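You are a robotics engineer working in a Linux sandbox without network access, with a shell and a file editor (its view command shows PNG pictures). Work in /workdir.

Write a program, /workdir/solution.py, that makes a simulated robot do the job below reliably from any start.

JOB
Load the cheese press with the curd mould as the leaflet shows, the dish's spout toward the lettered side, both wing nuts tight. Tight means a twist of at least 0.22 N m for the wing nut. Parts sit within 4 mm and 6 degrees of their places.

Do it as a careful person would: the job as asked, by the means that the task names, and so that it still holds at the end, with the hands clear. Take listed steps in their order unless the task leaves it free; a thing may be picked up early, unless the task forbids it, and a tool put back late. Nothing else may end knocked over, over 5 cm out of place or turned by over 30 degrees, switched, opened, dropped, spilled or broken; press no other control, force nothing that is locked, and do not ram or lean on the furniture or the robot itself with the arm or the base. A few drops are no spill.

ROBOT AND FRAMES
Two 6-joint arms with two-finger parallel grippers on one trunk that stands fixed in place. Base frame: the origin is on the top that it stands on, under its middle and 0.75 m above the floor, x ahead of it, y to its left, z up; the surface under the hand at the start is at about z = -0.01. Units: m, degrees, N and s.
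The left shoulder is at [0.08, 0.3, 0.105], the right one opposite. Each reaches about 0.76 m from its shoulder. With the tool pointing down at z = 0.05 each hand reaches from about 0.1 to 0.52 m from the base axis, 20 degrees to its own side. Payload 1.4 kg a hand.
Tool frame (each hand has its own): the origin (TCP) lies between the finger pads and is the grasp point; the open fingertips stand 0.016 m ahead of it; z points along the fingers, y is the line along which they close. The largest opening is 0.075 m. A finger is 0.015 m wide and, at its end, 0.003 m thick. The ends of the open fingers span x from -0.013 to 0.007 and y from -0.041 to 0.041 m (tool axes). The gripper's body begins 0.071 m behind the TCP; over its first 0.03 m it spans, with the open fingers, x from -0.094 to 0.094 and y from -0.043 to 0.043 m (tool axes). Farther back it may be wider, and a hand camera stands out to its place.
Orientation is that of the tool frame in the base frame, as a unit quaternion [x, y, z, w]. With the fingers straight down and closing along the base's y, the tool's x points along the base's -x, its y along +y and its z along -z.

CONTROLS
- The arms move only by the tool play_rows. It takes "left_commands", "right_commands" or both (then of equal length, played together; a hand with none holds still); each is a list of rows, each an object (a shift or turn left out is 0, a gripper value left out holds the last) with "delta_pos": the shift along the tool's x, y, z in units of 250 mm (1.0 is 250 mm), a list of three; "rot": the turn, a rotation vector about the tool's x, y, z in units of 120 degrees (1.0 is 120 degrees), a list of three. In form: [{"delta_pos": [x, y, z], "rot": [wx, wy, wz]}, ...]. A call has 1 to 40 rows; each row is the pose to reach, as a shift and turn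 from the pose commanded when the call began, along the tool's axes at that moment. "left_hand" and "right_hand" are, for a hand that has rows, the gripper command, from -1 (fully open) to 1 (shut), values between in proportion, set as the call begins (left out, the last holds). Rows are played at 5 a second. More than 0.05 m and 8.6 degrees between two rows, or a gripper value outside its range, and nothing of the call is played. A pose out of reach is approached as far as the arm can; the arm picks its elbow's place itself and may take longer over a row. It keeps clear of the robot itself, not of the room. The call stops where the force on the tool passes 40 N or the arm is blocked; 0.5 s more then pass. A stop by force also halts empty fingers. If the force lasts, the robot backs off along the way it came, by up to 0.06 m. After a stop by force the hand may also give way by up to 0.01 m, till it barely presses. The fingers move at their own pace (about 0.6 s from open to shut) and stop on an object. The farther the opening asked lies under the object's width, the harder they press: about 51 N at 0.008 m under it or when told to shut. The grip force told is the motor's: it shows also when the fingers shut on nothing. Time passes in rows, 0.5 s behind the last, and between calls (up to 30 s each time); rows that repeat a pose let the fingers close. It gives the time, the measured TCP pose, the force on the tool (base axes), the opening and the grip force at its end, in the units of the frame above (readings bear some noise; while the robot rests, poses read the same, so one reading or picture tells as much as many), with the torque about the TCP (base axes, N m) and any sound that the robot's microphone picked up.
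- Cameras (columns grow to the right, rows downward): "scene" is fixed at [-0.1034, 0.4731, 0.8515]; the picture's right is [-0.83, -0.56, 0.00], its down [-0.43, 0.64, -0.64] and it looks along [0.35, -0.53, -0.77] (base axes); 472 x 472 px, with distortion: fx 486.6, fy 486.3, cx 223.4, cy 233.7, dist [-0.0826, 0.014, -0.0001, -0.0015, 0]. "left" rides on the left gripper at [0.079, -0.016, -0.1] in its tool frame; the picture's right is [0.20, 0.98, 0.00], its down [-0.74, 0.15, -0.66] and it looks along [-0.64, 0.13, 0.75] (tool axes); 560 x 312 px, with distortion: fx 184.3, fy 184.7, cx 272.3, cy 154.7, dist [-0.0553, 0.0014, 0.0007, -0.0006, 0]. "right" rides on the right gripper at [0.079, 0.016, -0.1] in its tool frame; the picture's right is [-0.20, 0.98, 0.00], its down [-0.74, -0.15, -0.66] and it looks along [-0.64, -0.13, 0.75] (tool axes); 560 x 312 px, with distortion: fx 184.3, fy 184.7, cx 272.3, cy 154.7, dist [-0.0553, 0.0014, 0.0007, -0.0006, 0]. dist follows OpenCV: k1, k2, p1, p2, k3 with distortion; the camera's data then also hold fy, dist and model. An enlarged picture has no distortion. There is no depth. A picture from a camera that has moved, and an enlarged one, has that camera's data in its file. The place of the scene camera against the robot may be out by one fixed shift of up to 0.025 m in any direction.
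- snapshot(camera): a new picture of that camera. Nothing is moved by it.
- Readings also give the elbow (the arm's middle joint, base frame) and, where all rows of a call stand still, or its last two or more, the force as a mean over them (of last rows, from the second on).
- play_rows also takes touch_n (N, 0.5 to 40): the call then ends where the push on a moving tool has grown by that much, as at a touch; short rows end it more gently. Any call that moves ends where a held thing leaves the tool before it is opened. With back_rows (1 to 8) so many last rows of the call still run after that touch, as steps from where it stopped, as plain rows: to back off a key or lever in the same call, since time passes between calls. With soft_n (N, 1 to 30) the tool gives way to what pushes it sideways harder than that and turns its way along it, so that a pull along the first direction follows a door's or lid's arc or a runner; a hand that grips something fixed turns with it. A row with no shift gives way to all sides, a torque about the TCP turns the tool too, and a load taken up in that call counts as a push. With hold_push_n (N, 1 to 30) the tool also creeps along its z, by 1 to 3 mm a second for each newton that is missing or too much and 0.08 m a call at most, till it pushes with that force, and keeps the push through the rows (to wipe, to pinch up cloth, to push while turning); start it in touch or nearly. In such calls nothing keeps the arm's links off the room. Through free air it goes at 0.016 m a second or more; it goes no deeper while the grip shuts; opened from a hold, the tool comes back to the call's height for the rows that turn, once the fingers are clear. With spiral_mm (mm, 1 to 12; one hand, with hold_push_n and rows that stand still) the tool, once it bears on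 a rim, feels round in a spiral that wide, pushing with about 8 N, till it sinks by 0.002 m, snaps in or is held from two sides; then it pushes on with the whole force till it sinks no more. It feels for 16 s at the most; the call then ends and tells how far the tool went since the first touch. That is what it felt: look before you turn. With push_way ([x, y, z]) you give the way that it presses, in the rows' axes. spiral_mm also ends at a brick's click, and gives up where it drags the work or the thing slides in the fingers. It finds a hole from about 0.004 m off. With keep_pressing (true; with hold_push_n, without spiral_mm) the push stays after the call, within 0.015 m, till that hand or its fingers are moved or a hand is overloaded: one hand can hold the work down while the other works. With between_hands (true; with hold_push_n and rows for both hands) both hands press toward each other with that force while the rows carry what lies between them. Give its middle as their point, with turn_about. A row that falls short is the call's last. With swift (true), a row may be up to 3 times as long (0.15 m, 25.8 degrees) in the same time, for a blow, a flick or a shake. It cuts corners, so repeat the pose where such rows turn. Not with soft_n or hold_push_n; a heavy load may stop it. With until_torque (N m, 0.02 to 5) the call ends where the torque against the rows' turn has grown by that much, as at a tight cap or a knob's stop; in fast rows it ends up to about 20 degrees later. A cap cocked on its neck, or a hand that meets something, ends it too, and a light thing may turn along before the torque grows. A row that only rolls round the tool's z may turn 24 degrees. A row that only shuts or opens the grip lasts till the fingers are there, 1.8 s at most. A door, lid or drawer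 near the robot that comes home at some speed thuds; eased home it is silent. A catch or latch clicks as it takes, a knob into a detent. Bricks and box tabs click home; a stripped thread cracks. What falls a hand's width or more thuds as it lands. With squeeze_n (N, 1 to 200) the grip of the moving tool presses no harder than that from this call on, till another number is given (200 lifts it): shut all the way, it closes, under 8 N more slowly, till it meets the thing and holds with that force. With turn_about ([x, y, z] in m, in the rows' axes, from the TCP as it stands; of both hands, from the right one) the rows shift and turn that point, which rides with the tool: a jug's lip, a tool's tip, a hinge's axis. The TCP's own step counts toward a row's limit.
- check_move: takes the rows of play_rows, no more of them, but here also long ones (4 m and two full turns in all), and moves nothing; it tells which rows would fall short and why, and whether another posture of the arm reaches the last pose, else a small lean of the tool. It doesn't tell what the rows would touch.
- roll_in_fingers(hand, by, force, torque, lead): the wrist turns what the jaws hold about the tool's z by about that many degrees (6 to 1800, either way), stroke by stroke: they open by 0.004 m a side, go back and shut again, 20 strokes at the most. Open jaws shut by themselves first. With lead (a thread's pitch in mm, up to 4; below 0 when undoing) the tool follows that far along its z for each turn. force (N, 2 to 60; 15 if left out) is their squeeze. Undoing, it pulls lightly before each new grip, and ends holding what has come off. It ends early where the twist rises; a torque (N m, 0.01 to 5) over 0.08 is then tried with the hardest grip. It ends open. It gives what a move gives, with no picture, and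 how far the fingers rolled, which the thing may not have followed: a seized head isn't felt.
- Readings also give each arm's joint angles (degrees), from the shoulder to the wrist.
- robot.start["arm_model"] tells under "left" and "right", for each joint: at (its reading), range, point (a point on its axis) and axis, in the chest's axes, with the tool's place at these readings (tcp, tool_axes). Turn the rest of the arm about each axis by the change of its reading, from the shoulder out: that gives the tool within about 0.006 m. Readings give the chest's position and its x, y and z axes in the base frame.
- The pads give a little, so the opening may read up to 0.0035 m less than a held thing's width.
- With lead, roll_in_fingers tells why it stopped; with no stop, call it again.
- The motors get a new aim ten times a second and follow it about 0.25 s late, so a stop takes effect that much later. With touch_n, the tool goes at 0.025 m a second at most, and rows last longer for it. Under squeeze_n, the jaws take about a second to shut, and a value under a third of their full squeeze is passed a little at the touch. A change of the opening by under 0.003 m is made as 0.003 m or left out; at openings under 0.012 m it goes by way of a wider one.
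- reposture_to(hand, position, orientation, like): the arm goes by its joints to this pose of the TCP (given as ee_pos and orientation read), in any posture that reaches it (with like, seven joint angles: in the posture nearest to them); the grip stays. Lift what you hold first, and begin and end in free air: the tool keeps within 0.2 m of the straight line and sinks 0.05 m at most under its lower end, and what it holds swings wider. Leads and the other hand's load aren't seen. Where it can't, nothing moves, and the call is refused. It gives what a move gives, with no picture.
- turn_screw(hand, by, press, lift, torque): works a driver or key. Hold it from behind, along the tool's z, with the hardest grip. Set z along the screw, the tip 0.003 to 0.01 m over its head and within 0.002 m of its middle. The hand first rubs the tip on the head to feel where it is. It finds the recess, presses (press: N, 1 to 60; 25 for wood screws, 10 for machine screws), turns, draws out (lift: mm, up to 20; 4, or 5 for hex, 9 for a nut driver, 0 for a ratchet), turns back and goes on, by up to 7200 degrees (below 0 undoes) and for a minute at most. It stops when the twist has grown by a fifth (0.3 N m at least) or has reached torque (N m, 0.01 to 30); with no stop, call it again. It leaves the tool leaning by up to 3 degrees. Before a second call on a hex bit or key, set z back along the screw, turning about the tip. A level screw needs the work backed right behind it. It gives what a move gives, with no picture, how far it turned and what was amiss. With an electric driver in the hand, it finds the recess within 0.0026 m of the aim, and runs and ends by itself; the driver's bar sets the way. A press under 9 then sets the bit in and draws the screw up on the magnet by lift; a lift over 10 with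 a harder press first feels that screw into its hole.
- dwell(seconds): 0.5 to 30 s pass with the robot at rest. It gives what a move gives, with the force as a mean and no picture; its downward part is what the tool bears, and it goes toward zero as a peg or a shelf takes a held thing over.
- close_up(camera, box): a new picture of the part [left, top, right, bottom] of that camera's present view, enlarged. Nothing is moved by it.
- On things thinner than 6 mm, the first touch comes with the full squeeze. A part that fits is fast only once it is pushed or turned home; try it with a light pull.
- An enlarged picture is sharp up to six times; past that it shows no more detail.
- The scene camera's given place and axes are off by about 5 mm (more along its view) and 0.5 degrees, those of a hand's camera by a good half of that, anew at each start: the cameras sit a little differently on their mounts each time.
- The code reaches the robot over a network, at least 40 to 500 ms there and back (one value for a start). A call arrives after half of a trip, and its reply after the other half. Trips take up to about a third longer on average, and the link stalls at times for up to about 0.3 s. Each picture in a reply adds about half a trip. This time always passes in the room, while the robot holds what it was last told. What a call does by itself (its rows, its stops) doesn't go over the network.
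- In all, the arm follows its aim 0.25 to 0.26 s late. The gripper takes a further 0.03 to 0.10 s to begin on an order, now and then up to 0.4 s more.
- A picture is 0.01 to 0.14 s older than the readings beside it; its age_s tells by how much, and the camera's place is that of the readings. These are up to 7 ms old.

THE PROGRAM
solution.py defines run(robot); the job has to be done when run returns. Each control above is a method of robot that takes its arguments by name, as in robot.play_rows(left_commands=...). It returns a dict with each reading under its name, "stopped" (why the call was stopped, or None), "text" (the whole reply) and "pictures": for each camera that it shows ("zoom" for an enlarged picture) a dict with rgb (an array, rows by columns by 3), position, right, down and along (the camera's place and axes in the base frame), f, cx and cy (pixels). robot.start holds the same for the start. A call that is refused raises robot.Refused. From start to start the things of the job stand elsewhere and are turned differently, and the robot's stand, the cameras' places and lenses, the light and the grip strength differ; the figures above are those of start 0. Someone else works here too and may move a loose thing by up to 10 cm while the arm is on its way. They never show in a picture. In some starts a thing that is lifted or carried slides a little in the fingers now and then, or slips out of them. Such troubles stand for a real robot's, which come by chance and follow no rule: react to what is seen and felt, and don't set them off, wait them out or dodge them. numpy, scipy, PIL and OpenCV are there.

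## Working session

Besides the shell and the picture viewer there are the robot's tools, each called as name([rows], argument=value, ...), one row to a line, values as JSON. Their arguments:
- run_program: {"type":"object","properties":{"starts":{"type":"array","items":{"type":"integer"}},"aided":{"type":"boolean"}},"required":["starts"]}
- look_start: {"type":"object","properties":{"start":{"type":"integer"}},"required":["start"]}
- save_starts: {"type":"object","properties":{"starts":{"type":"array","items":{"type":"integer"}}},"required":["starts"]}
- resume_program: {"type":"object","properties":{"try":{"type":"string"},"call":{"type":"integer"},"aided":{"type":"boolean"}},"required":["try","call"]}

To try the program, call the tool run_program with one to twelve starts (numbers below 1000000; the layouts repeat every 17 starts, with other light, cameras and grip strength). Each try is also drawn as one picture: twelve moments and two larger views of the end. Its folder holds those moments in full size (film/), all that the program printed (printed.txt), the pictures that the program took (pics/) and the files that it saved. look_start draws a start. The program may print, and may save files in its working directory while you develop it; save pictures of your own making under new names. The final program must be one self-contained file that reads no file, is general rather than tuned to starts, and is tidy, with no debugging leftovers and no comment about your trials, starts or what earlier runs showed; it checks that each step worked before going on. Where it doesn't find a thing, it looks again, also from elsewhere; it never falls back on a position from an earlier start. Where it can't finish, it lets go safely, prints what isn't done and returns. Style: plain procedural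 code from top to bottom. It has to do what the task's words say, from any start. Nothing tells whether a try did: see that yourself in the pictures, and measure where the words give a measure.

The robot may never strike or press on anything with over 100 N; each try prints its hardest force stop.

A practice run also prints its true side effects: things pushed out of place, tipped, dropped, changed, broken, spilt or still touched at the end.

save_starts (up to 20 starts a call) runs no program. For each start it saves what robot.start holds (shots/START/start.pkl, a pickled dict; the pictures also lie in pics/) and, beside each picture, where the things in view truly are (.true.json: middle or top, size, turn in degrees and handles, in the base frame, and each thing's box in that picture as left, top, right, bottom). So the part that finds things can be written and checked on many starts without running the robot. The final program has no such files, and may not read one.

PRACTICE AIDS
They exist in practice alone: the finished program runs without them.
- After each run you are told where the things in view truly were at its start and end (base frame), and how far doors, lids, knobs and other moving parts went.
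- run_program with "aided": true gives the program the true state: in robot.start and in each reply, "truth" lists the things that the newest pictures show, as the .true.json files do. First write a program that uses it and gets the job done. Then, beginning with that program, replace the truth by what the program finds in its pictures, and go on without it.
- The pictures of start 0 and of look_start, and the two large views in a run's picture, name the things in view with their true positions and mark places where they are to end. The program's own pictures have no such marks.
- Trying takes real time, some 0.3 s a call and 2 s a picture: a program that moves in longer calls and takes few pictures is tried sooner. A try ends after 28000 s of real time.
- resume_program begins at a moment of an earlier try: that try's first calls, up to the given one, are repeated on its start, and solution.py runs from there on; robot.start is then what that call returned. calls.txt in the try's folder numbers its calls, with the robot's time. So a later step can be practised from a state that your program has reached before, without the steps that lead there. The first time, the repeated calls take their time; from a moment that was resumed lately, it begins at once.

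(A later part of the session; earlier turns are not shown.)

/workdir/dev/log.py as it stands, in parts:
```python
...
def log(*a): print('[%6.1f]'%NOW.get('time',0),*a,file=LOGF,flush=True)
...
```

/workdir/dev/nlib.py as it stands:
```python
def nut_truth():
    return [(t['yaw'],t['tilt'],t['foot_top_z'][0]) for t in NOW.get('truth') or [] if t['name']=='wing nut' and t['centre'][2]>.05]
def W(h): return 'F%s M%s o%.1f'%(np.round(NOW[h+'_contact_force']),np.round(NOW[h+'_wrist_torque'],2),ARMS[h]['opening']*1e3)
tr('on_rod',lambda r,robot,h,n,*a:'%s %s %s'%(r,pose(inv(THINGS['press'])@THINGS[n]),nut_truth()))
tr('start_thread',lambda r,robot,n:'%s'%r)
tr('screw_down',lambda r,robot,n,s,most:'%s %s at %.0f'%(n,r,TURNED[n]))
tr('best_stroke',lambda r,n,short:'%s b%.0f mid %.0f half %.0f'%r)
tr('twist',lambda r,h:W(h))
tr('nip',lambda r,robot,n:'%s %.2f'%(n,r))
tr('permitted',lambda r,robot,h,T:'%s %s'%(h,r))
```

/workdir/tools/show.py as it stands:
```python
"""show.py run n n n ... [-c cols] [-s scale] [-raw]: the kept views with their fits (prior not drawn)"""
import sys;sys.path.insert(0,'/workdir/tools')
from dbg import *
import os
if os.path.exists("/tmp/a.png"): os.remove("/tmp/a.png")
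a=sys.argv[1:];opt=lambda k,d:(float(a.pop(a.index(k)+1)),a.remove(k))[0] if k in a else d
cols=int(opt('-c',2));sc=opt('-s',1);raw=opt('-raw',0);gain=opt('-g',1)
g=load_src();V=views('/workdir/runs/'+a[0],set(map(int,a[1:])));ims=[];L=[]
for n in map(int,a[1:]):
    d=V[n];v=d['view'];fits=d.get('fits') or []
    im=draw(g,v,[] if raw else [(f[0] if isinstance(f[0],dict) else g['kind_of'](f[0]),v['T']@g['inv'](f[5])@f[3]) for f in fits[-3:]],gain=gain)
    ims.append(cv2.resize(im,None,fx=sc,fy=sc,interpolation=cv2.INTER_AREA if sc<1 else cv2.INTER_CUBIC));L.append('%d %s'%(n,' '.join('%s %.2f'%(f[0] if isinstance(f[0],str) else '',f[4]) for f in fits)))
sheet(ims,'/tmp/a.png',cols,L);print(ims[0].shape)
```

```bash
cd /workdir && cat src/f_robot.py; sed -n 1,174p src/b_shapes.py
```

```text
# ---------------------------------------------------------------- moving

NOW = {}
FRICTION = np.array([0.5, 0.85, 0.95, 0.9, 0.65, 0.65])  # degrees by which a joint trails its aim
WIDEST = 0.075


class Trouble(Exception):
    """A step can't be done."""


class Lost(Trouble):
    """A part is nowhere to be seen."""


def note(reply):
    NOW.update(reply)
    for hand in HANDS:
        T = shift(*NOW[hand + '_ee_pos'])
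        T[:3, :3] = Rotation.from_quat(NOW[hand + '_orientation']).as_matrix()
        ARMS[hand].update(q=joints(hand, T), opening=NOW[hand + '_opening'])
    return reply


def loosen(hand, degrees):
    """Lets the joints' offsets drift a little, as they do with posture and load, and the first by its backlash."""
    k = np.arange(21)[ARMS[hand]['offsets']]
    ERRORS['cov'][k, k] += np.maximum(degrees * np.array([0.5, 0.6, 0.7, 1, 1, 1]), (0.15, 0, 0, 0, 0, 0)) ** 2


def steady(robot, hand, aim):
    """Gives the arm a known aim again, after a stop has reset it."""
    arm = ARMS[hand]
    arm.update(aim=in_range(hand, aim), lead=np.zeros(6))
    T = links(hand, arm['aim'])[1]
    try:
        note(robot.reposture_to(hand=hand, position=T[:3, 3].tolist(), like=list(NOW[hand + '_joint angles']),
                                orientation=Rotation.from_matrix(T[:3, :3]).as_quat().tolist()))
    except robot.Refused:
        arm['aim'] = arm['q']


def rows_for(hand, aims):
    """Joint aims as rows, whose rotation vectors run on without a jump past half a turn."""
    rows, last = [], np.zeros(3)
    for T in inv(links(hand, ARMS[hand]['aim'])[1]) @ links(hand, aims)[1]:
        last = min((rotvec(T), rotvec(T) - 360 * unit(rotvec(T))), key=lambda v: np.linalg.norm(v - last))
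        rows.append(dict(delta_pos=(T[:3, 3] / 0.25).tolist(), rot=(last / 120).tolist()))
    return {hand + '_commands': rows}


def play(robot, hand, aims, **how):
    """Plays joint aims as rows; False if the robot stopped short."""
    arm = ARMS[hand]
    for first in range(0, len(aims), 40):
        part, before = aims[first:first + 40], arm['q']
        reply = note(robot.play_rows(**rows_for(hand, part), **how))
        moved = np.abs(arm['q'] - before)
        loosen(hand, min(0.06 * np.sqrt(moved.max()), 0.4) + min(0.012 * moved[:3].max(), 0.5))
        if reply['stopped'] or 'out of reach' in reply['text']:
            arm['halt'] = reply['stopped'] or 'out of reach'
            steady(robot, hand, arm['q'] + arm['sag'])
            steady(robot, other_than(hand), ARMS[other_than(hand)]['aim'])
            if arm['load'] and 'left the tool' in arm['halt']:
                raise Trouble(f'the {arm["load"]} has slipped out')
            return False
        arm['aim'] = part[-1]
    return True


def in_range(hand, q):
    low, high = ARMS[hand]['range']
    return np.clip(q, low + 1.2, high - 1.2)


def drive(robot, hand, path, pace=1.0, free=True, wait=0, **how):
    """Takes the arm through a path of joint readings after wait rows, each joint's aim leading it by its friction.

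    In free air, some of what it then still trails by is taken for sag and made up for from there on.
    """
    arm = ARMS[hand]
    if spare(hand, np.array(path)).min() < min(spare(hand, arm['q']), 0) - 3:
        raise Trouble(f'the {hand} arm cannot reach so far')
    q = paced(hand, np.vstack([arm['q'], path]), pace)
    aims = [arm['aim']] * (1 + wait)
    for step, goal in zip(np.diff(q, axis=0), q[1:]):
        arm['lead'] = np.clip(arm['lead'] + 8 * step, -FRICTION, FRICTION)
        aims.append(in_range(hand, goal + arm['lead'] + arm['sag']))
    done = play(robot, hand, paced(hand, np.array(aims + aims[-1:]), 1.5)[1:], **how)
    if done and free:
        arm['sag'] += 0.3 * np.clip(arm['aim'] - arm['q'] - arm['lead'] - arm['sag'], -2, 2)
    return done


def glide(robot, hand, T, pace=0.4, **how):
    """Moves the tool to T in a straight line."""
    here = tool(hand)
    step = gap(here, T)
    count = int(np.linalg.norm(step[:3]) / 0.012 + np.linalg.norm(step[3:]) / 5) + 1
    path = [leaned(hand, nudged(here, step * k / count), room=2.0) for k in range(1, count + 1)]
    return drive(robot, hand, path, pace, **how)


def ease(robot, hand, goal, free=True, rows=20):
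    """A short, exact move: the joints' aims quiver about the goal less and less, which undoes their friction."""
    arm = ARMS[hand]
    k = np.arange(rows)[:, None]
    middle = arm['q'] + (goal - arm['q']) * np.minimum((k + 1) / (0.4 * rows), 1) + arm['sag']
    quiver = FRICTION * (1, 1, -1, 1, 1, 1) * (1.3 - 0.8 * k / rows) * (-1) ** (k // 2)
    aims = in_range(hand, np.vstack([middle + quiver, middle[-1]]))
    arm['lead'] = np.zeros(6)
    done = play(robot, hand, paced(hand, np.vstack([arm['aim'], aims]), 1.5)[1:])
    if done and free:
        arm['sag'] += 0.85 * np.clip(arm['aim'] - arm['q'] - arm['sag'], -1.5, 1.5)
    return done


def settle(robot, hand, T, within=0.001, marks=((0, 0, 0.01),), tries=4):
    """Corrects the tool's pose till some points that ride on it are within so much of their places; gives the miss."""
    arm, goal = ARMS[hand], leaned(hand, T, carry(T, marks).mean(0), 2.5)
    T, start, sag = tool(hand, goal), tool(hand), arm['sag'].copy()
    if np.linalg.norm(gap(start, T)[:3]) > 0.008:
        glide(robot, hand, T)
        if np.linalg.norm(gap(tool(hand), T)[:3]) > 0.02:
            arm.update(sag=sag, shunned=arm['shunned'] + [goal])
            glide(robot, hand, start)
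            raise Trouble(f'the {hand} arm was held up')
        sag = arm['sag'].copy()
    for attempt in range(tries + 1):
        off = np.linalg.norm((carry(tool(hand), marks) - carry(T, marks)) * (1, 1, 0.6), axis=1).max()
        if off < within and np.linalg.norm(gap(tool(hand), T)[3:]) < 0.4 + 600 * within or attempt == tries:
            break
        if not ease(robot, hand, goal):
            break
    if off > within + 0.002:
        arm['sag'] = sag
    return off


def jaws_at(hand, opening):
    """The order for the jaws; with a squeeze given they shut gently."""
    return {hand + '_hand': float(np.clip(1 - 2 * opening / WIDEST, -1, 1)), 'squeeze_n': 200}


def jaws(robot, hand, opening):
    play(robot, hand, np.tile(ARMS[hand]['aim'], (3, 1)), **jaws_at(hand, opening))


def travel(robot, hand, goal):
    """Goes to the joint readings goal by a clear way, with the other arm out of it, and backs off if it is held up."""
    arm = ARMS[hand]
    if goal is not arm['rest']:
        park(robot, other_than(hand))
    way, sag, start = route(hand, goal), arm['sag'].copy(), arm['q']
    if way is None:
        arm['shunned'].append(goal)
        raise Trouble(f'there is no clear way for the {hand} arm')
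    arm['parked'] = False
    if not drive(robot, hand, way, 0.8 if arm['load'] else 1.2):
        raise Trouble(f'the {hand} arm was stopped')
    if np.linalg.norm(gap(tool(hand), tool(hand, goal))[:3]) > 0.035:
        arm['sag'] = sag
        passed = np.vstack([start, way[:np.argmin(np.linalg.norm(way - arm['q'], axis=1))]])
        drive(robot, hand, passed[::-1][:5], 0.6, free=False)
        raise Trouble(f'the {hand} arm was held up')
    arm['parked'] = goal is arm['rest']


def park(robot, hand):
    if not ARMS[hand]['parked']:
        travel(robot, hand, ARMS[hand]['rest'])


def wake(robot):
    """Sets up what is kept of the robot."""
    learn_arms(robot.start)
    note(robot.start)
    THINGS.clear()
    PLACED.clear()
    for hand, arm in ARMS.items():
        arm.update(aim=arm['q'], lead=np.zeros(6), sag=np.zeros(6), load=None, hold=None, parked=False, sighted=False,
                   halt=None, shunned=[])
    learn_cameras(robot.start)


# ---------------------------------------------------------------- shapes
# A part's frame lies in the middle of its foot, z up. An edge is a set of rows
# (point, tangent, outward direction, radius, facing, light):
#   radius  above 0 for the axis of a round body whose two contours are meant
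#   facing  1 or -1 if it shows only where its outward side faces the eye or faces away
#   light   1 or -1 if the outer or the inner side is known to be the lighter one

BASE_TOP, BAR_TOP, ROD_TOP, ROD_Y = 0.030, 0.161, 0.170, 0.095


def ring(r, z, facing=0, light=0, y=0.0, n=None):
    a = np.linspace(0, 2 * np.pi, n or max(16, int(r * 1300)), endpoint=False)
    c, s, o = np.cos(a), np.sin(a), np.zeros(len(a))
    return np.c_[r * c, y + r * s, o + z, -s, c, o, c, s, o, o, o + facing, o + light]


def line(p, q, out, facing=0, light=0, radius=0.0, pitch=0.005):
    p, q = np.array(p, float), np.array(q, float)
    n = max(3, int(np.linalg.norm(q - p) / pitch))
    points = p + np.outer((np.arange(n) + 0.5) / n, q - p)
    return np.c_[points, np.tile(np.r_[unit(q - p), out, radius, facing, light], (n, 1))]


def tube(p, q, radius, light=0, pitch=0.005):
    return np.vstack([line(p, q, (0, 0, 0), 0, light, s * radius, pitch) for s in (1, -1)])


def oblong(a, b, z, edge, **how):
    """The four sides of a level rectangle with half sides a and b, made by edge()."""
    sides = [((s * a, -b, z), (s * a, b, z), (s, 0, 0)) for s in (1, -1)]
    sides += [((-a, s * b, z), (a, s * b, z), (0, s, 0)) for s in (1, -1)]
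    return np.vstack([edge(*(side if edge is line else side[:2]), **how) for side in sides])


def corners(xs, ys, zs):
    return np.array([(x, y, z) for x in xs for y in ys for z in zs], float)


def shape(edges, cans=(), lumps=()):
    """cans are upright tubes (x, y, inner r, outer r, foot, top), lumps convex sets of points."""
    return dict(edges=np.vstack(edges) if len(edges) else np.zeros((0, 12)), cans=list(cans),
                lumps=[np.unique(ConvexHull(p).equations.round(6), axis=0) for p in lumps])


def wing_edges():
    edges = []
    for s in (1, -1):
        for (r0, z0), (r1, z1) in zip(WING, WING[1:]):
            out = unit(np.array([s * (z1 - z0), 0, r0 - r1]))
            edges += [line((s * r0, y, z0), (s * r1, y, z1), out, pitch=0.002) for y in (0.0018, -0.0018)]
    return edges


def rod_end(y):
    return np.vstack([tube((0, y, 0.15), (0, y, 0.168), 0.004, pitch=0.002), ring(0.003, ROD_TOP, light=-1, y=y, n=24),
                      ring(0.004, ROD_TOP - 0.001, -1, y=y, n=24)])


def board_edges():
    corner = carry(BOARD, [(0, -0.21, 0), (0, -0.21, 0.297), (0, 0.21, 0.297), (0, 0.21, 0)])
    return [line(p, q, unit(p + q - 2 * corner.mean(0)), pitch=0.008) for p, q in zip(corner, np.roll(corner, 1, 0))]


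RODS = (ROD_Y, -ROD_Y)
WING = np.array([(8, 4), (13.8, 4), (21.2, 13), (21.1, 16.5), (19.3, 21.7), (17.3, 23.3), (12.6, 22.8), (8, 13.4)]) / 1000
BOARD = shift(z=0.008) @ turn(y=30.5)
SPOUT = [line((0.060, s * y, 0.020), (0.088, s * y, 0.020), (0, s, 0), light=k, pitch=0.002)
         for s in (1, -1) for y, k in ((0.011, -1), (0.009, 1))]
SHAPES = dict(
    leaflet=shape(board_edges(), [], [carry(BOARD, corners((0.001, 0.01), (-0.21, 0.21), (0, 0.297)))]),
    press=shape(
        [oblong(0.067, 0.127, 0.027, tube, radius=0.003),
         oblong(0.069, 0.129, 0.029, line, facing=1, light=-1, pitch=0.012),
         ring(0.066, 0.034, -1), ring(0.0592, 0.034, 1), ring(0.0592, 0.030, -1, -1), ring(0.066, 0.030, 1, 1)]
        + [ring(0.0085, 0.032, y=y) for y in RODS]
        + [tube((0, y, 0.04), (0, y, 0.15), 0.004) for y in RODS] + [rod_end(y) for y in RODS],
        [(0, y, 0, 0.0038, 0.03, 0.1688) for y in RODS],
        [corners((-0.068, 0.068), (-0.128, 0.128), (0, 0.0285))]),
    dish=shape(
        [ring(0.058, 0.020, light=-1), ring(0.0562, 0.020, light=1), ring(0.0445, 0.0025, -1, -1),
         ring(0.045, 0.007, -1, 1), ring(0.058, 0.0025, 1)] + SPOUT,
        [(0, 0, 0.0565, 0.0578, 0, 0.0197), (0, 0, 0, 0.0578, 0, 0.002)],
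        [corners((0.058, 0.088), (-0.0105, 0.0105), (0.011, 0.019))]),
    mould=shape(
        [ring(0.0425, 0.080, light=-1), ring(0.040, 0.080, light=1), ring(0.0425, 0.001, 1),
         tube((0, 0, 0.004), (0, 0, 0.078), 0.0425)],
        [(0, 0, 0.0403, 0.0422, 0, 0.0797), (0, 0, 0, 0.0422, 0, 0.052)]),
    follower=shape(
        [ring(0.038, 0.008, light=0), ring(0.038, 0.0015, 1), ring(0.009, 0.028, light=-1),
         ring(0.011, 0.008, 1, 1), tube((0, 0, 0.010), (0, 0, 0.026), 0.011, 1, 0.003)],
        [(0, 0, 0, 0.0377, 0, 0.0077), (0, 0, 0, 0.0107, 0, 0.026)]),
    block=shape(
        [ring(0.0237, 0.050, n=60), ring(0.024, 0.0005, 1, n=60), tube((0, 0, 0.002), (0, 0, 0.048), 0.024, pitch=0.003)],
        [(0, 0, 0, 0.0235, 0, 0.0495)]),
    bar=shape(
        [oblong(0.019, 0.120, 0.018, line, light=0, pitch=0.004), oblong(0.019, 0.120, 0.0, line, facing=1, pitch=0.008)]
        + [ring(0.005, 0.018, light=1, y=y, n=20) for y in RODS],
        [], [corners((-0.0187, 0.0187), (-0.1197, 0.1197), (0, 0.0177))]),
    nut=shape(
        [ring(0.0042, 0.013, light=1, n=24), ring(0.0078, 0.013, light=-1, n=24), ring(0.012, 0.002, -1, n=32),
         ring(0.012, 0.0, 1, n=32)] + wing_edges(),
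        [(0, 0, 0, 0.0076, 0, 0.0127), (0, 0, 0, 0.0117, 0, 0.0017)],
        [np.array([(s * r, y, z) for y in (-0.0016, 0.0016) for r, z in 0.97 * WING + 0.0004]) for s in (1, -1)]))


def joined(bodies):
    """Bodies, each at its pose, as one; those with cans have to stand upright."""
    whole = shape([])
    for body, T in bodies:
        e, R = body['edges'], T[:3, :3].T
        whole['edges'] = np.vstack([whole['edges'], np.c_[carry(T, e[:, :3]), e[:, 3:6] @ R, e[:, 6:9] @ R, e[:, 9:]]])
        whole['cans'] += [(*carry(T, (x, y, 0))[:2], inner, outer, foot + T[2, 3], top + T[2, 3])
                          for x, y, inner, outer, foot, top in body['cans']]
        whole['lumps'] += [planes @ inv(T) for planes in body['lumps']]
    return whole


def toppled(kind, edges, T):
    """A part's shape with these edges, fallen over to pose T."""
    cans = [np.vstack([ring(radius, z, n=16)[:, :3] for z in ends]) for _, _, _, radius, *ends in SHAPES[kind]['cans']]
    body = shape(edges, lumps=cans)
    return joined([(dict(body, lumps=body['lumps'] + SHAPES[kind]['lumps']), T)])


# A part that has fallen over counts as a kind of its own, with a level frame on the table. A turn about -y raises it.
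FALLEN = {'block-lying': shift(-0.025, 0, 0.024) @ turn(y=90), 'block-upturned': shift(z=0.05) @ turn(y=180),
          'nut-lying': shift(z=0.0048) @ turn(y=112) @ shift(z=-0.015) @ turn(z=90),
          'nut-upturned': shift(z=0.0233) @ turn(y=180) @ turn(z=90)}
SHAPES['block-upturned'] = SHAPES['block']
SHAPES['block-lying'] = toppled('block', [ring(0.0238, z, n=48) for z in (-0.0001, 0.05)]
                                + [tube((0, 0, 0.002), (0, 0, 0.048), 0.024, pitch=0.003)], FALLEN['block-lying'])
SHAPES.update({kind: toppled('nut', [ring(0.012, -0.0001, n=32), ring(0.012, 0.002, n=32), ring(0.0042, -0.0001, light=1, n=24)]
                             + wing_edges(), FALLEN[kind]) for kind in ('nut-lying', 'nut-upturned')})


def outline(body, eye):
    """Points, tangents, outward directions and light sides of the edges as seen from eye."""
    e = body['edges']
    P, along, out = e[:, :3].copy(), e[:, 3:6], e[:, 6:9].copy()
    k = e[:, 9] != 0
    sight = eye - P[k]
    sight -= along[k] * np.sum(sight * along[k], 1, keepdims=True)
    lean = np.minimum(np.abs(e[k, 9:10]) / np.linalg.norm(sight, axis=1, keepdims=True), 0.99)
    out[k] = np.sign(e[k, 9:10]) * np.cross(along[k], unit(sight)) * np.sqrt(1 - lean ** 2) + unit(sight) * lean
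    P[k] += np.abs(e[k, 9:10]) * out[k]
    shown = e[:, 10] * np.sum(out * (eye - P), 1) >= 0
    shown &= ~hidden(body, eye, P)
    return P[shown], along[shown], out[shown], e[shown, 11]


def hidden(body, eye, P):
    """Which of the points P the body hides from eye (all in the body's frame)."""
    ray = eye - P
    ray = np.where(np.abs(ray) < 1e-9, 1e-9, ray)
    result = np.zeros(len(P), bool)
    for x, y, inner, outer, foot, top in body['cans']:
        slab = np.sort([(foot - P[:, 2]) / ray[:, 2], (top - P[:, 2]) / ray[:, 2]], axis=0)
        off = P[:, :2] - (x, y)
        a = np.sum(ray[:, :2] ** 2, 1)
        mid = -np.sum(off * ray[:, :2], 1) / a
        miss = np.sum(off ** 2, 1) / a - mid ** 2
        wide, narrow = (np.sqrt(np.maximum(r * r / a - miss, 0)) for r in (outer, inner))
        first = np.maximum(np.maximum(slab[0], mid - wide), 0)
        last = np.minimum(np.minimum(slab[1], mid + wide), 1)
        result |= (first < last) & ((first < mid - narrow) | (last > mid + narrow))
    for planes in body['lumps']:
        rate = ray @ planes[:, :3].T
        cut = -(P @ planes[:, :3].T + planes[:, 3]) / np.where(np.abs(rate) < 1e-12, 1e-12, rate)
        first = np.maximum(np.where(rate < 0, cut, 0).max(1), 0)
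        last = np.minimum(np.where(rate >= 0, cut, 1).min(1), 1)
        result |= first < last
    return result
```

```bash
cd /workdir && cat dev/trace.py dev/e9.py tools/b.sh tools/build.sh tools/brief.sh; ls; ls runs 2>/dev/null | tail -15
```

```text
import functools,copy
DEPTH=[0]
def tr(name,show):
    f=globals()[name]
    @functools.wraps(f)
    def w(*a,**k):
        DEPTH[0]+=1
        try: r=f(*a,**k)
        finally: DEPTH[0]-=1
        try:
            s=show(r,*a,**k)
            if s is not None: log(' '*DEPTH[0]+name,s)
        except Exception: log('trace',name,traceback.format_exc())
        return r
    globals()[name]=w
def pose(T): return '%s y%.1f t%.1f'%(mm(T[:3,3]),yaw_of(T),tilt_of(T))
def _pic(r,robot,camera,*a,**k):
    r['n']=len(VIEWS);keep(camera,r,fits=[]);return None
tr('close_up',_pic);tr('snapshot',_pic)
def _fit(r,views,name,T,cov,*a,**k):
    for v in views: VIEWS[v['n']]['fits'].append((name,T,cov,r[0],r[1],v['T']))
    return '#%s %s share %.2f step %s'%(','.join(str(v['n']) for v in views),name,r[1],mm(gap(T,r[0])))
tr('fit_part',_fit)
tr('fit_press',lambda r,views,cov:_fit(r,views,'press',THINGS['press'],cov))
CALLS=[0]
def _note(r,reply):
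    CALLS[0]+=1
    if reply.get('stopped'): return 'STOP %s | %s'%(reply['stopped'],reply['text'][:300].replace('\n',' '))
    for k in reply:
        if 'sound' in k and reply[k]: return 'SOUND %s'%reply[k]
tr('note',_note)
def F(h): return 'F%s'%np.round(NOW[h+'_contact_force'])
tr('settle',lambda r,robot,h,T,*a,**k:'%s off %.1f %s'%(h,r*1e3,mm(gap(T,tool(h)))))
tr('glide',lambda r,robot,h,T,*a,**k:'%s %s miss %s %s'%(h,r,mm(gap(T,tool(h))),F(h)))
tr('ease',lambda r,robot,h,q,free=True,**k:None if free else '%s miss %s %s'%(h,mm(gap(tool(h,q),tool(h))),F(h)))
tr('travel',lambda r,robot,h,q,*a,**k:'%s q%s miss %s'%(h,q.round(0),mm(gap(tool(h,q),tool(h)))))
tr('jaws',lambda r,robot,h,o,*a,**k:'%s %.3f -> %.4f %.0fN call %d'%(h,o,ARMS[h]['opening'],NOW[h+'_grip_force'],CALLS[0]))
tr('check_hold',lambda r,robot,h,*a,**k:'%s part %s'%(r,pose(inv(THINGS['press'])@tool(h)@ARMS[h]['hold'])))
tr('observe',lambda r,h,n,*a,**k:'%s %s %s'%(n,r,pose(inv(THINGS['press'])@THINGS[n])))
tr('recognise',lambda r,v,n,T:'%s %s %s'%(v['camera'],n,[(k,pose(THINGS[k])) for k in THINGS if standing(k)==n]))
tr('raised',lambda r,n:'%s %.1f %s'%(n,r[0],r[1] is not None and pose(r[1])))
tr('bore_shows',lambda r,*a:'%s'%r)
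tr('sight_press',lambda r,robot,h,*a:'%s %s'%(r,ERRORS['mean'][ARMS[h]['offsets']].round(1)))
tr('best_grip',lambda r,n,*a,**k:'%s %.1f %s b%.0f o%.0f'%(n,r[0],r[1],np.degrees(np.arcsin(r[2][2,0])),r[3]*1e3))
tr('take',lambda r,robot,n,*a:'%s %s'%(n,r))
tr('sink',lambda r,robot,h,seat,d:'%s lifted %.1f of %.0f'%(r,1e3*lifted(h,seat),1e3*d))
tr('stir',lambda r,robot,h,T,rad:'%s %s'%(mm(gap(T,pose_of(ARMS[h]['load']))),F(h)))
tr('shows_seated',lambda r,robot,h,n:'%s %s %s'%(n,r,[t for t in truths() if n in t[0]]))
tr('stopover',lambda r,n:'%s %.1f %s'%(n,r[0],r[1] is not None and pose(r[1])))
tr('forget',lambda r,n:n)
tr('lookout',lambda r,h,T:'%s'%mm(gap(T,tool(h,r)@ARMS[h]['hold'])))
def _init(self,*a): log('TROUBLE',*a);Exception.__init__(self,*a)
Trouble.__init__=_init
tr('steady',lambda r,robot,h,a:ARMS[h]['halt'])
def checkpoint(tag):
    log('CHECKPOINT',tag,'call',CALLS[0]-1)
    pickle.dump(dict(ARMS=ARMS,ERRORS=ERRORS,THINGS=THINGS,CAMERAS={k:dict(v,lab=v['lab'][...,:0],rgb=None) for k,v in CAMERAS.items()},PLACED=PLACED),open('state_%s.pkl'%tag.replace(' ','_'),'wb'))
def resume(robot,path):
    S=pickle.load(open(path,'rb'))
    for k,v in S.items(): globals()[k].extend(v) if k=='PLACED' else globals()[k].update(v)
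    note(robot.start)
def truths():
    return [(t['name'],t['centre'],t['yaw']) for t in NOW.get('truth') or []]
tr('shift_bar',lambda r,robot,h,*a:'%s %s %s'%(r,pose(inv(THINGS['press'])@pose_of('bar')),[t for t in truths() if 'bar' in t[0]]))
tr('sight_rod',lambda r,robot,h,*a:'part %s'%pose(inv(THINGS['press'])@tool(h)@ARMS[h]['hold']))
tr('shut_on',lambda r,*a:None if r else 'False')
tr('bring',lambda r,robot,n,*a:checkpoint(n))
tr('tighten',lambda r,robot:'ALL DONE')
_run=run
def run(robot):
    try: _run(robot);snapshot(robot,'scene')
    except Exception: log(traceback.format_exc())
    save()
#!/bin/sh
cd /workdir; tools/build.sh src/z_run.py dev/log.py dev/trace.py dev/nlib.py ${1:-dev/e9.py}
#!/bin/sh
# build.sh [dev files]: src without its run part, plus the dev files; without arguments the final program
cd /workdir
if [ $# -eq 0 ]; then cat src/*.py > solution.py; else cat src/[a-y]_*.py "$@" > solution.py; fi
python3 -m pyflakes solution.py 2>/dev/null | head; python3 -c "import ast;ast.parse(open('solution.py').read())"
#!/bin/sh
# brief.sh run-number [pattern]
for d in /workdir/runs/$1_*; do echo "== $(basename $d)"; grep -E "${2:-best_grip|take |sink|stir|seated|stopover|lost|STOP|SOUND|steady|CHECK|Error|Trouble}" $d/log.txt | uniq | cut -c1-${3:-130}; done
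dev
log.txt
pics
runs
shots
solution.py
src
start0
tools
034_start47
034_start49
035_start40
036_start35
036_start36
036_start37
036_start38
036_start39
036_start40
036_start43
036_start45
036_start46
036_start47
036_start48
036_start50
```

```bash
cd /workdir && grep -n "CHECKPOINT\|TROUBLE\|STOP" runs/036_start45/log.txt | cut -c1-200; cat tools/ev_hold.py; python3 tools/ev_hold.py '036_*' | tail -40
```

```text
87:[ 109.5] CHECKPOINT dish call 51
146:[ 179.3] CHECKPOINT mould call 86
237:[ 355.6] CHECKPOINT follower call 150
306:[ 434.8] CHECKPOINT block call 190
377:[ 577.9] CHECKPOINT bar call 245
462:[ 672.9] TROUBLE the first nut has slipped
463:[ 677.0]   note STOP stopped in row 9 (right hand): the force on the tool passed its limit at 40 N (the readings are from after the stop); the commanded pose is now the measured one | time: 677.0 
465:[ 678.7] TROUBLE the right arm was stopped
466:[ 682.8]   note STOP stopped in row 14 (right hand): the held thing left the tool; the commanded pose is now the measured one | time: 682.8 left_ee_pos: [-0.1593, 0.5609, 0.2314] left_orientation:
468:[ 684.6] TROUBLE the first nut has slipped out
1978:[1766.2] TROUBLE the first nut is nowhere to be seen
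import sys,re;sys.path.insert(0,'/workdir/tools')
from dbg import *
g=load_src();globals().update({k:v for k,v in g.items() if k not in('mm',)})
ims=[]
for pat in sys.argv[1:]:
  for r in sorted(glob.glob('/workdir/runs/'+pat)):
    V=pickle.load(open(r+'/views.pkl','rb'));was=None
    for n,d in enumerate(V):
        h=d['tag'];name=h!='scene' and d['arms'][h]['load']
        if name and not was and kind_of(name)=='nut' and d['fits'] and d['arms'][h]['opening']<.0147:
            W=views(r,{n});restore(g,d);f=d['fits'][0];v=dict(W[n]['view'],T=f[5]);here=tool(h);out=[]
            t=min([t for t in d['truth'] if t['name']=='wing nut'],key=lambda t:np.linalg.norm(np.array(t['centre'])-f[3][:3,3]))
            def s(T,sh): return '%.2f %s y%.0f t%.0f'%(sh,mm(carry(inv(here)@T,(0,0,.009))),wrap(2*(yaw_of(T)-t['yaw']))/2,tilt_of(T))
            cov=f[2].copy();cov[5,5]+=100
            fit,share,_=fit_part([v],name,f[1],cov)
            print(r.split('/')[-1][1:].replace('start',''),n,'o%.1f'%(1e3*d['arms'][h]['opening']),'T',t['tilt'],s(f[1],0)[5:],'|',s(f[3],f[4]),'|',s(fit,share))
        was=name
36_35 193 o14.6 T 1 [-0.9  0.  11.6] y2 t1 | 0.56 [-0.8  0.6 11.6] y-0 t1 | 0.52 [-0.7  0.6 11.5] y-0 t1
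36_35 237 o14.6 T 2 [ 1.7 -0.  12.2] y-1 t2 | 0.56 [ 1.6  0.1 12.2] y-1 t1 | 0.52 [ 1.6  0.1 12.2] y-1 t1
36_39 137 o14.3 T 2 [ 1.1  0.  12.7] y-2 t2 | 0.52 [ 1.2 -0.1 12.8] y-1 t3 | 0.51 [ 1.3 -0.1 12.7] y-1 t3
36_39 144 o14.6 T 1 [-1. -0. 13.] y-1 t0 | 0.55 [-1.5  0.9 13.6] y-1 t1 | 0.52 [-1.5  0.9 13.6] y-1 t1
36_39 188 o14.3 T 1 [ 0.5 -0.  12.6] y1 t1 | 0.59 [ 0.3  1.  12.8] y1 t1 | 0.57 [ 0.3  1.  12.7] y1 t1
36_40 183 o14.3 T 1 [-0.1  0.  12.8] y1 t1 | 0.58 [-0.8  0.1 13.6] y1 t1 | 0.55 [-0.7  0.1 13.5] y1 t1
36_43 119 o14.4 T 1 [ 0.7 -0.  14.1] y0 t0 | 0.59 [ 0.8  1.  13.8] y-0 t1 | 0.55 [ 0.8  0.9 13.8] y-0 t1
36_45 118 o14.0 T 0 [-0.6  0.  12.7] y-4 t0 | 0.48 [-5.7  0.2 13.5] y-1 t3 | 0.43 [-4.1  0.5 11.6] y-1 t3
36_46 114 o14.3 T 0 [ 0.1 -0.  12.6] y-1 t0 | 0.47 [ 0.7  0.9 11.9] y-1 t0 | 0.45 [ 0.7  0.9 11.8] y-1 t1
36_46 159 o14.6 T 1 [ 0.1 -0.  13.3] y1 t0 | 0.58 [-0.1 -0.  13.1] y1 t1 | 0.57 [-0.1 -0.  13. ] y1 t1
36_47 130 o14.3 T 0 [ 0.  0. 12.] y0 t0 | 0.48 [ 0.2  0.1 12.2] y0 t1 | 0.46 [ 0.3  0.1 12.1] y0 t1
36_50 154 o14.6 T 1 [ 0.5 -0.  12.8] y1 t1 | 0.60 [-0.  -0.  13.1] y0 t2 | 0.58 [-0.  -0.  13.1] y0 t2
```

```bash
cd /workdir && sed -n 377,470p runs/036_start45/log.txt | cut -c1-170
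```

```text
[ 577.9] CHECKPOINT bar call 245
[ 577.9] best_grip first nut 3.0 right b-30 o36
[ 577.9] best_grip second nut 4.5 right b-15 o60
[ 577.9] best_grip first nut 6.2 right b-30 o60
[ 577.9] best_grip second nut 1.3 right b-15 o36
[ 577.9]  best_grip first nut 3.0 right b-30 o36
[ 581.5]  jaws right 0.036 -> 0.0364 0N call 247
[ 581.5]  permitted right True
[ 587.4]   travel right q[  8. -23. 126.  63.  62. -68.] miss [ 0.5 -1.4 -1.4  0.   0.1 -0. ]
[ 587.4]    fit_part #108 first nut share 0.61 step [-3.8 -4.8  0.7 -0.3  0.9 -0.9]
[ 587.4]   observe first nut True [ -36.5 -252.5    0. ] y79.9 t0.1
[ 587.4]   settle right off 3.9 [ 2.4  2.6 -2.1  0.4 -0.8  0.9]
[ 587.4]    fit_part #109 first nut share 0.63 step [-0.5 -0.4  0.3  0.1  0.2  0. ]
[ 587.4]   observe first nut True [ -36.7 -252.8    0. ] y80.0 t0.1
[ 590.4]    glide right True miss [-1.6 -0.1 -1.1  0.1  0.5 -0.3] F[0. 0. 2.]
[ 590.4]   settle right off 1.8 [-1.6 -0.1 -1.1  0.1  0.5 -0.3]
[ 590.4]    fit_part #110 first nut share 0.58 step [ 0.4  0.1 -0.2  0.1  0.2 -0.1]
[ 590.4]   observe first nut True [ -36.1 -252.9   -0. ] y80.0 t0.0
[ 592.0]    glide right True miss [-0.2  0.3 -0.5  0.   0.5  0. ] F[-0. -0.  1.]
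[ 592.0]   settle right off 0.5 [-0.2  0.3 -0.5  0.   0.5  0. ]
[ 594.0]   glide right True miss [ 0.2 -0.  -1.5  0.   0.2 -0. ] F[-0.  1.  1.]
[ 594.0]   settle right off 0.9 [ 0.2 -0.  -1.5  0.   0.2 -0. ]
[ 594.0]    fit_part #111 first nut share 0.50 step [ 1.4  0.6 -0.   0.1 -0.   0.2]
[ 594.0]   observe first nut True [ -35.3 -252.6   -0. ] y80.2 t0.0
[ 596.4]    jaws right 0.000 -> 0.0031 58N call 256
[ 596.4]   shut_on False
[ 597.8]   jaws right 0.036 -> 0.0361 0N call 257
[ 599.5]   glide right True miss [ 1.3 -1.2 -0.1 -0.4 -0.4 -0.1] F[-0. -0. -2.]
[ 599.5]  take first nut False
[ 599.5]  best_grip first nut 3.1 right b-30 o36
[ 600.8]  jaws right 0.036 -> 0.0361 0N call 259
[ 600.8]  permitted right True
[ 602.9]   travel right q[  7. -23. 125.  65.  62. -68.] miss [ 0.3 -0.2  1.8  0.2 -0.4  0.2]
[ 602.9]    fit_part #112 first nut share 0.11 step [ 4.   0.1  2.2  0.1 -0.5  9.3]
[ 602.9]   observe first nut False [ -35.3 -252.6    0. ] y80.2 t0.0
[ 602.9]    fit_part #113 first nut share 0.58 step [ 5.6 18.6 -0.2  0.2 -0.1 -0.6]
[ 602.9]   observe first nut True [ -30.5 -235.3   -0.1] y79.4 t0.0
[ 602.9]  take first nut False
[ 602.9]  best_grip first nut 3.0 right b-30 o36
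[ 605.3]  jaws right 0.036 -> 0.0361 0N call 263
[ 605.3]  permitted right True
[ 606.9]   travel right q[ 12. -22. 125.  61.  63. -62.] miss [-0.6  2.4 -0.6  0.2  0.4  0.5]
[ 606.9]    fit_part #114 first nut share 0.61 step [-2.4  0.6 -0.2  0.   0.1  0.4]
[ 606.9]   observe first nut True [ -31.4 -235.1   -0. ] y79.7 t0.0
[ 606.9]   settle right off 2.4 [ 1.5  1.8 -0.5  0.2  0.3  0.1]
[ 606.9]    fit_part #115 first nut share 0.63 step [-0.1  0.   0.   0.  -0.1  0.1]
[ 606.9]   observe first nut True [ -31.5 -235.2   -0. ] y79.8 t0.0
[ 609.9]    glide right True miss [-1.8 -0.5 -1.8 -0.1  0.5 -0.1] F[-0.  1.  2.]
[ 609.9]   settle right off 2.2 [-1.8 -0.5 -1.8 -0.1  0.5 -0.1]
[ 609.9]    fit_part #116 first nut share 0.54 step [ 0.5 -0.8  0.2  0.   0.1 -0.4]
[ 609.9]   observe first nut True [ -31.1 -235.6    0. ] y79.6 t0.0
[ 611.4]    glide right True miss [-0.8 -0.5 -1.4  0.1 -0.2  0. ] F[-2.  0.  2.]
[ 611.4]   settle right off 1.3 [-0.8 -0.5 -1.4  0.1 -0.2  0. ]
[ 613.2]   glide right True miss [-0.9  1.3 -0.7 -0.   0.3 -0.2] F[ 1. -1.  1.]
[ 618.0]   settle right off 1.0 [-0.6  0.8 -0.5 -0.   0.3 -0.1]
[ 618.0]    fit_part #117 first nut share 0.50 step [ 1.3  1.4  0.4  0.1 -0.1  0.2]
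[ 618.0]   observe first nut True [ -30.5 -234.9    0. ] y79.7 t0.0
[ 619.9]    jaws right 0.000 -> 0.0140 58N call 273
[ 622.4]   glide right True miss [-0.3 -0.   1.  -0.1  0.2  0. ] F[ 0.  0. -3.]
[ 622.4]    fit_part #118 first nut share 0.48 step [ 0.6  4.3  1.8 -2.6  1.   3.2]
[ 622.4]   check_hold True part [ -31.4 -230.4   42.8] y82.9 t3.0
[ 622.4]  take first nut True
[ 622.4]   lookout [-0.  -0.  -0.   0.4 -0.3 -0. ]
[ 630.1]   travel right q[ 56.  41.  29.  83.  66. -43.] miss [ 1.6  6.7  5.5  1.8 -1.3  0.5]
[ 630.1]    fit_part #119,120 first nut share 0.53 step [-0.2  2.  -0.6  0.5 -0.5  0.5]
[ 630.1]   check_hold True part [  1.5 104.2 205.2] y111.0 t3.4
[ 630.1]    fit_press #121,119,120 press share 0.39 step [ 9.4  3.7 -3.2  0.2 -1.4  1.3]
[ 630.1]    fit_press #121,119,120 press share 0.36 step [ 0.2  0.3 -0.5 -0.1 -0.2 -0.1]
[ 630.1]   sight_press True [-1.1  0.1 -0.9  5.2 -1.3 -1.6]
[ 630.1]   sight_rod part [ -0.4 101.4 204.2] y109.8 t2.2
[ 634.5]    glide right True miss [ 2.1 -2.7 -9.6 -1.2  1.  -0.3] F[5. 6. 3.]
[ 639.6]   settle right off 1.8 [-0.1 -1.5  1.4 -0.2  0.1  0.1]
[ 639.6]    fit_part #123,124 first nut share 0.54 step [-0.1  0.5 -0.1 -0.2  0.3  0.2]
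[ 639.6]   check_hold True part [ -0.2  93.9 184.2] y110.3 t0.5
[ 639.6]   sight_rod part [  0.4  95.2 183. ] y110.3 t0.5
[ 642.3]    glide right True miss [-0.2 -0.6 -5.2 -0.9  0.4 -0.6] F[6. 6. 4.]
[ 657.0]   settle right off 1.3 [-0.6  0.3  1.7  0.3 -0.1  0.1]
[ 657.0]    fit_part #126,127 first nut share 0.55 step [-0.7  2.1 -0.3  0.5  0.3  8.5]
[ 657.0]   check_hold True part [ -1.3  97.5 176.4] y118.7 t0.8
[ 657.0]   sight_rod part [ -1.5  97.7 176.4] y118.7 t0.8
[ 672.9]   settle right off 5.4 [ 0.3 -4.1 -4.6 -1.4  0.7 -0.7]
[ 672.9]    fit_part #129,130 first nut share 0.69 step [-0.5  1.3  2.3  2.5  0.7  0.1]
[ 672.9]    fit_part #131 first nut share 0.72 step [-0.5  1.3  2.2  2.5  0.5 -5.7]
[ 672.9]    fit_part #132 first nut share 0.72 step [-0.3  1.3  2.2  2.5  0.6 -5.9]
[ 672.9]   check_hold False part [  0.3  90.5 170.1] y109.3 t1.6
[ 672.9] TROUBLE the first nut has slipped
[ 677.0]   note STOP stopped in row 9 (right hand): the force on the tool passed its limit at 40 N (the readings are from after the stop); the commanded pose is now the m
[ 677.8]   steady stopped in row 9 (right hand): the force on the tool passed its limit at 40 N (the readings are from after the stop); the commanded pose is now the meas
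[ 678.7] TROUBLE the right arm was stopped
[ 682.8]   note STOP stopped in row 14 (right hand): the held thing left the tool; the commanded pose is now the measured one | time: 682.8 left_ee_pos: [-0.1593, 0.5609,
[ 683.7]   steady stopped in row 14 (right hand): the held thing left the tool; the commanded pose is now the measured one
[ 684.6] TROUBLE the first nut has slipped out
[ 684.6]  forget first nut
[ 699.0]  travel right q[-130.   11.   68.   81.   90.   -0.] miss [-2.7 -1.4 -9.7  1.5 -1.2  0.1]
```

```bash
cd /workdir && cat > tools/ev_lean.py <<'E'
import sys,re,glob
for pat in sys.argv[1:]:
  for r in sorted(glob.glob('/workdir/runs/'+pat)):
    try: L=open(r+'/log.txt').read().split('\n')
    except: continue
    b=None;st=0
    for i,l in enumerate(L):
        m=re.search(r'best_grip (\w+ nut) (\S+) (\w+) b(\S+) o(\d+)',l)
        if m: b=m.groups();st=1
        elif 'best_grip' in l: st=0
        m=re.search(r'jaws \w+ 0.000 -> (\S+)',l)
        if m and st:
            nxt=[x for x in L[i+1:i+4] if 'fit_part' in x]
            print(r.split('/')[-1],b[2][0],'b'+b[3],'o'+b[4],m.group(1),nxt[0].split('share')[1] if nxt else '')
        if 'take ' in l: st=0
E
python3 tools/ev_lean.py '035_*' '036_*' | sort -k3,3 | cut -c1-110; cat dev/d3.py
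```

```text
036_start40 r b-15 o42 0.0143  0.58 step [ 0.4  0.7 -0.6 -0.9 -0.  -0.4]
036_start43 l b-15 o42 0.0144  0.59 step [ 0.8  0.7  0.3  0.2 -0.5 -0.5]
036_start47 l b-15 o36 0.0150  0.50 step [ 0.8 -0.5  0.   0.2 -0.1  0. ]
036_start35 l b-20 o36 0.0146  0.56 step [-0.6 -0.1 -0.1  0.5  0.4 -2.1]
036_start37 r b-20 o36 0.0149  0.55 step [ 0.   0.1 -0.   0.9  0.2  0.1]
036_start37 r b-20 o36 0.0149  0.59 step [ 0.1 -0.  -0.2  0.   0.   0. ]
036_start38 r b-20 o36 0.0148  0.58 step [-0.2 -0.   0.2  0.4  0.9  0.3]
036_start39 l b-20 o36 0.0146  0.55 step [ 0.6 -0.9 -0.4  0.8  0.  -0.3]
036_start46 r b-20 o36 0.0146  0.58 step [ 0.1 -0.1  0.2 -0.2  0.   0. ]
036_start46 r b-20 o36 0.0209  0.57 step [  3.   -1.7   0.5   0.1   0.1 -19.6]
036_start46 r b-20 o36 0.0211 
036_start47 r b-20 o36 0.0150 
036_start47 r b-20 o36 0.0150  0.58 step [ 0.2 -0.1 -0.2  0.7  1.4  0.1]
036_start47 r b-20 o36 0.0150  0.61 step [ 0.2  0.2 -0.4 -0.4  0.7  0.1]
035_start40 r b-25 o36 0.0147  0.57 step [-0.1  0.4 -0.2 -0.8  0.1  0.1]
036_start38 r b-25 o36 0.0148  0.56 step [-0.1  0.4  0.1 -0.6 -0.2  0.1]
036_start40 r b-25 o36 0.0147  0.58 step [ 0.4 -0.1 -0.1  0.5  0.2  2.2]
036_start40 r b-25 o36 0.0161  0.06 step [  0.6  -0.3   1.1   0.3   1.  -21.2]
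036_start43 r b-25 o36 0.0147  0.58 step [-0.3  0.  -0.3 -0.5 -0.9  0.1]
036_start48 l b-25 o36 0.0147  0.55 step [ 1.  -0.3  0.   0.6 -0.6 -0.1]
036_start48 r b-25 o36 0.0147  0.59 step [ 0.7  0.5  0.2 -0.1 -0.1 -0. ]
036_start50 r b-25 o36 0.0146  0.60 step [ 0.4  0.  -0.1 -0.2  1.2 -0.7]
036_start39 l b-30 o42 0.0143  0.59 step [-0.4  1.  -0.1  0.2  0.1 -0.1]
036_start45 r b-30 o36 0.0031 
036_start45 r b-30 o36 0.0140  0.48 step [ 0.6  4.3  1.8 -2.6  1.   3.2]
036_start46 l b-35 o42 0.0143  0.47 step [ 1.3  0.1  0.2  0.3 -0.4  0.4]
036_start39 r b-40 o42 0.0143  0.52 step [ 0.1 -0.2 -0.1 -1.2  0.3  0.6]
036_start50 l b-40 o60 0.0422  0.57 step [-0.3  0.4  0.  -1.   0.8 -0.8]
036_start35 r b-45 o36 0.0146  0.56 step [ 0.2  0.2  0.1  0.3 -1.1  0.3]
036_start47 r b15 o42 0.0143  0.48 step [-0.1 -0.1 -0.2 -0.2 -0.7 -0.1]
def run(robot):
    try:
        wake(robot);survey(robot)
        rng=np.random.default_rng(int(abs(robot.start['left_ee_pos'][2])*1e5))
        for name in ('first nut','second nut')*4:
            try:
                if name not in THINGS: continue
                home=THINGS[name]
                c,hand,G,o=best_grip(name,home,[0.0],False)
                bearings_taken(robot,hand);jaws(robot,hand,o)
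                if not take(robot,name,hand,G,o): empty_hands(robot);find(robot);continue
                h=rng.uniform(.10,.135)
                glide(robot,hand,shift(z=h-.04)@tool(hand),.8)
                q=ARMS[hand]['q'].copy();q[0]+=rng.choice([-8,8])
                drive(robot,hand,[q],.8,**{hand+'_hand':1-2*(ARMS[hand]['opening']+.006)/WIDEST})
                ARMS[hand].update(load=None,sag=ARMS[hand]['light'])
                note(robot.dwell(seconds=2));snapshot(robot,hand)
                log('DROP',name,round(h,2),[(t['tilt'],mm(np.array(t['centre'])-home[:3,3]).round(0).tolist()) for t in NOW['truth'] if kind_of(name) in t['name']])
                forget(name);find(robot)
            except Trouble: pass
        for hand in HANDS: park(robot,hand)
        snapshot(robot,'scene');checkpoint('dropped')
        log('BEFORE',[(t['name'],t['tilt'],t['centre']) for t in NOW['truth'] if 'nut' in t['name'] or 'block' in t['name']])
        for k in range(7):
            try:
                empty_hands(robot);find(robot)
                log('FOUND',[(n,pose(T)) for n,T in THINGS.items() if 'nut' in n or 'block' in n])
                if not any('-' in n for n in THINGS): break
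                get(robot,'dish')
            except Trouble as t:
                if 'nowhere' in str(t): break
        withdraw(robot);snapshot(robot,'scene')
        log('AFTER',[(t['name'],t['tilt'],t['centre']) for t in NOW['truth'] if 'nut' in t['name'] or 'block' in t['name']])
    except Exception: log(traceback.format_exc())
    save()
```

```bash
cd /workdir && python3 tools/show.py 036_start45 111 117 118 126 -c 2 && cat src/e_space.py | sed -n 1,90p
```

```text
(312, 560, 3)
# ---------------------------------------------------------------- room to move
# A solid is a frame and an upright prism in it: the half sides a and b of its
# plan, the radius by which that is rounded outward, and its height.

THINGS = {}
BULK = dict(
    press=[(shift(), 0.07, 0.13, 0, 0.034), (shift(), 0.012, 0.155, 0, 0.008)]
    + [(shift(y=y), 0, 0, 0.004, ROD_TOP) for y in RODS],
    dish=[(shift(), 0, 0, 0.058, 0.02), (shift(0.073, 0, 0.011), 0.015, 0.011, 0, 0.009)],
    mould=[(shift(), 0, 0, 0.0425, 0.08)],
    follower=[(shift(), 0, 0, 0.038, 0.008), (shift(), 0, 0, 0.011, 0.028)],
    block=[(shift(), 0, 0, 0.024, 0.05)],
    bar=[(shift(), 0.019, 0.12, 0, 0.018)],
    nut=[(shift(), 0, 0, 0.012, 0.013), (shift(z=0.003), 0.0195, 0, 0.002, 0.0205)],
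    leaflet=[(BOARD @ shift(0.03), 0.035, 0.215, 0, 0.3), (shift(0.095), 0.1, 0.215, 0, 0.01)])
BULK.update({kind: [(T @ frame, *sizes) for frame, *sizes in BULK[kind.split('-')[0]]] for kind, T in FALLEN.items()})
PARTS = ('dish', 'mould', 'follower', 'block', 'bar', 'first nut', 'second nut')
PLACED = []


def kind_of(name):
    return name.split()[-1]


def standing(name):
    return name.split('-')[0]


def pose_of(name):
    return next((tool(hand) @ arm['hold'] for hand, arm in ARMS.items() if arm['load'] == name), THINGS[name])


def height_of(name):
    return skin(kind_of(name), np.eye(4))[:, 2].max()


def beam(p, q, radius):
    """A round solid from p to q."""
    z = unit(np.subtract(q, p))
    x = unit(np.cross(z, (0.1, 1.0, 0.01)))
    T = shift(*p)
    T[:3, :3] = np.c_[x, np.cross(z, x), z]
    return T, 0, 0, radius, np.linalg.norm(np.subtract(q, p))


def arm_beams(hand, q=None):
    q = ARMS[hand]['q'] if q is None else q
    places = carry(stand(hand), links(hand, q + ERRORS['mean'][ARMS[hand]['offsets']])[0])
    ends = carry(tool(hand, q), [(-0.044, 0, -0.2), (-0.044, 0, -0.09), (-0.02, 0, -0.03), (-0.09, 0, -0.078),
                                 (0.005, 0, -0.078), (0.1, 0, -0.11)])
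    return [beam(places[0], places[1], 0.045), beam(places[1] + 0.02 * UP, places[2], 0.05),
            beam(places[2], places[3], 0.045), beam(ends[0], ends[1], 0.04), beam(ends[1], ends[2], 0.05),
            beam(ends[3], ends[4], 0.045), beam(ends[1], ends[5], 0.015)]


def fixtures(more=0.0):
    """The camera's pole and the arms' feet, their upright parts thicker by more."""
    here = stand()
    found = [(here @ shift(z=-0.01), 0, 0, 0.058, 0.055), beam(*carry(here, [(0, 0, 0), (-0.01, 0, 0.12)]), 0.04),
             beam(*carry(here, [(0, 0, 0.05), (-0.1, 0, 0.6)]), 0.035 + more)]
    for hand in HANDS:
        foot = here @ shift(*ARMS[hand]['foot'], -0.01)
        found += [(foot, 0.037, 0.1, 0, 0.028), (foot, 0, 0, 0.048 + more, 0.15)]
    return found


def solids(hand=None, skip=()):
    """Everything that the hand must keep clear of, but for the things in skip."""
    found = fixtures(0.01) + [beam for other in HANDS if hand not in (None, other) for beam in arm_beams(other)]
    if 'table' not in skip:
        found.append((shift(z=-0.1), 2, 2, 0, 0.1))
    for name, T in THINGS.items():
        if name not in skip:
            found += [(T @ frame, *sizes) for frame, *sizes in BULK[kind_of(name)]]
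    return found


def distance(P, obstacles):
    """How far each of the points lies outside the solids."""
    result = np.full(P.shape[:-1], 1.0, np.float32)
    P = P.astype(np.float32)
    for T, a, b, radius, height in obstacles:
        U = inv(T).astype(np.float32)
        x, y, z = (P @ U[k, :3] + U[k, 3] for k in range(3))
        x, y = np.abs(x) - a, np.abs(y) - b
        side = np.hypot(np.maximum(x, 0), np.maximum(y, 0)) + np.minimum(np.maximum(x, y), 0) - radius
        end = np.maximum(-z, z - height)
        result = np.minimum(result, np.hypot(np.maximum(side, 0), np.maximum(end, 0)) + np.minimum(np.maximum(side, end), 0))
    return result
```

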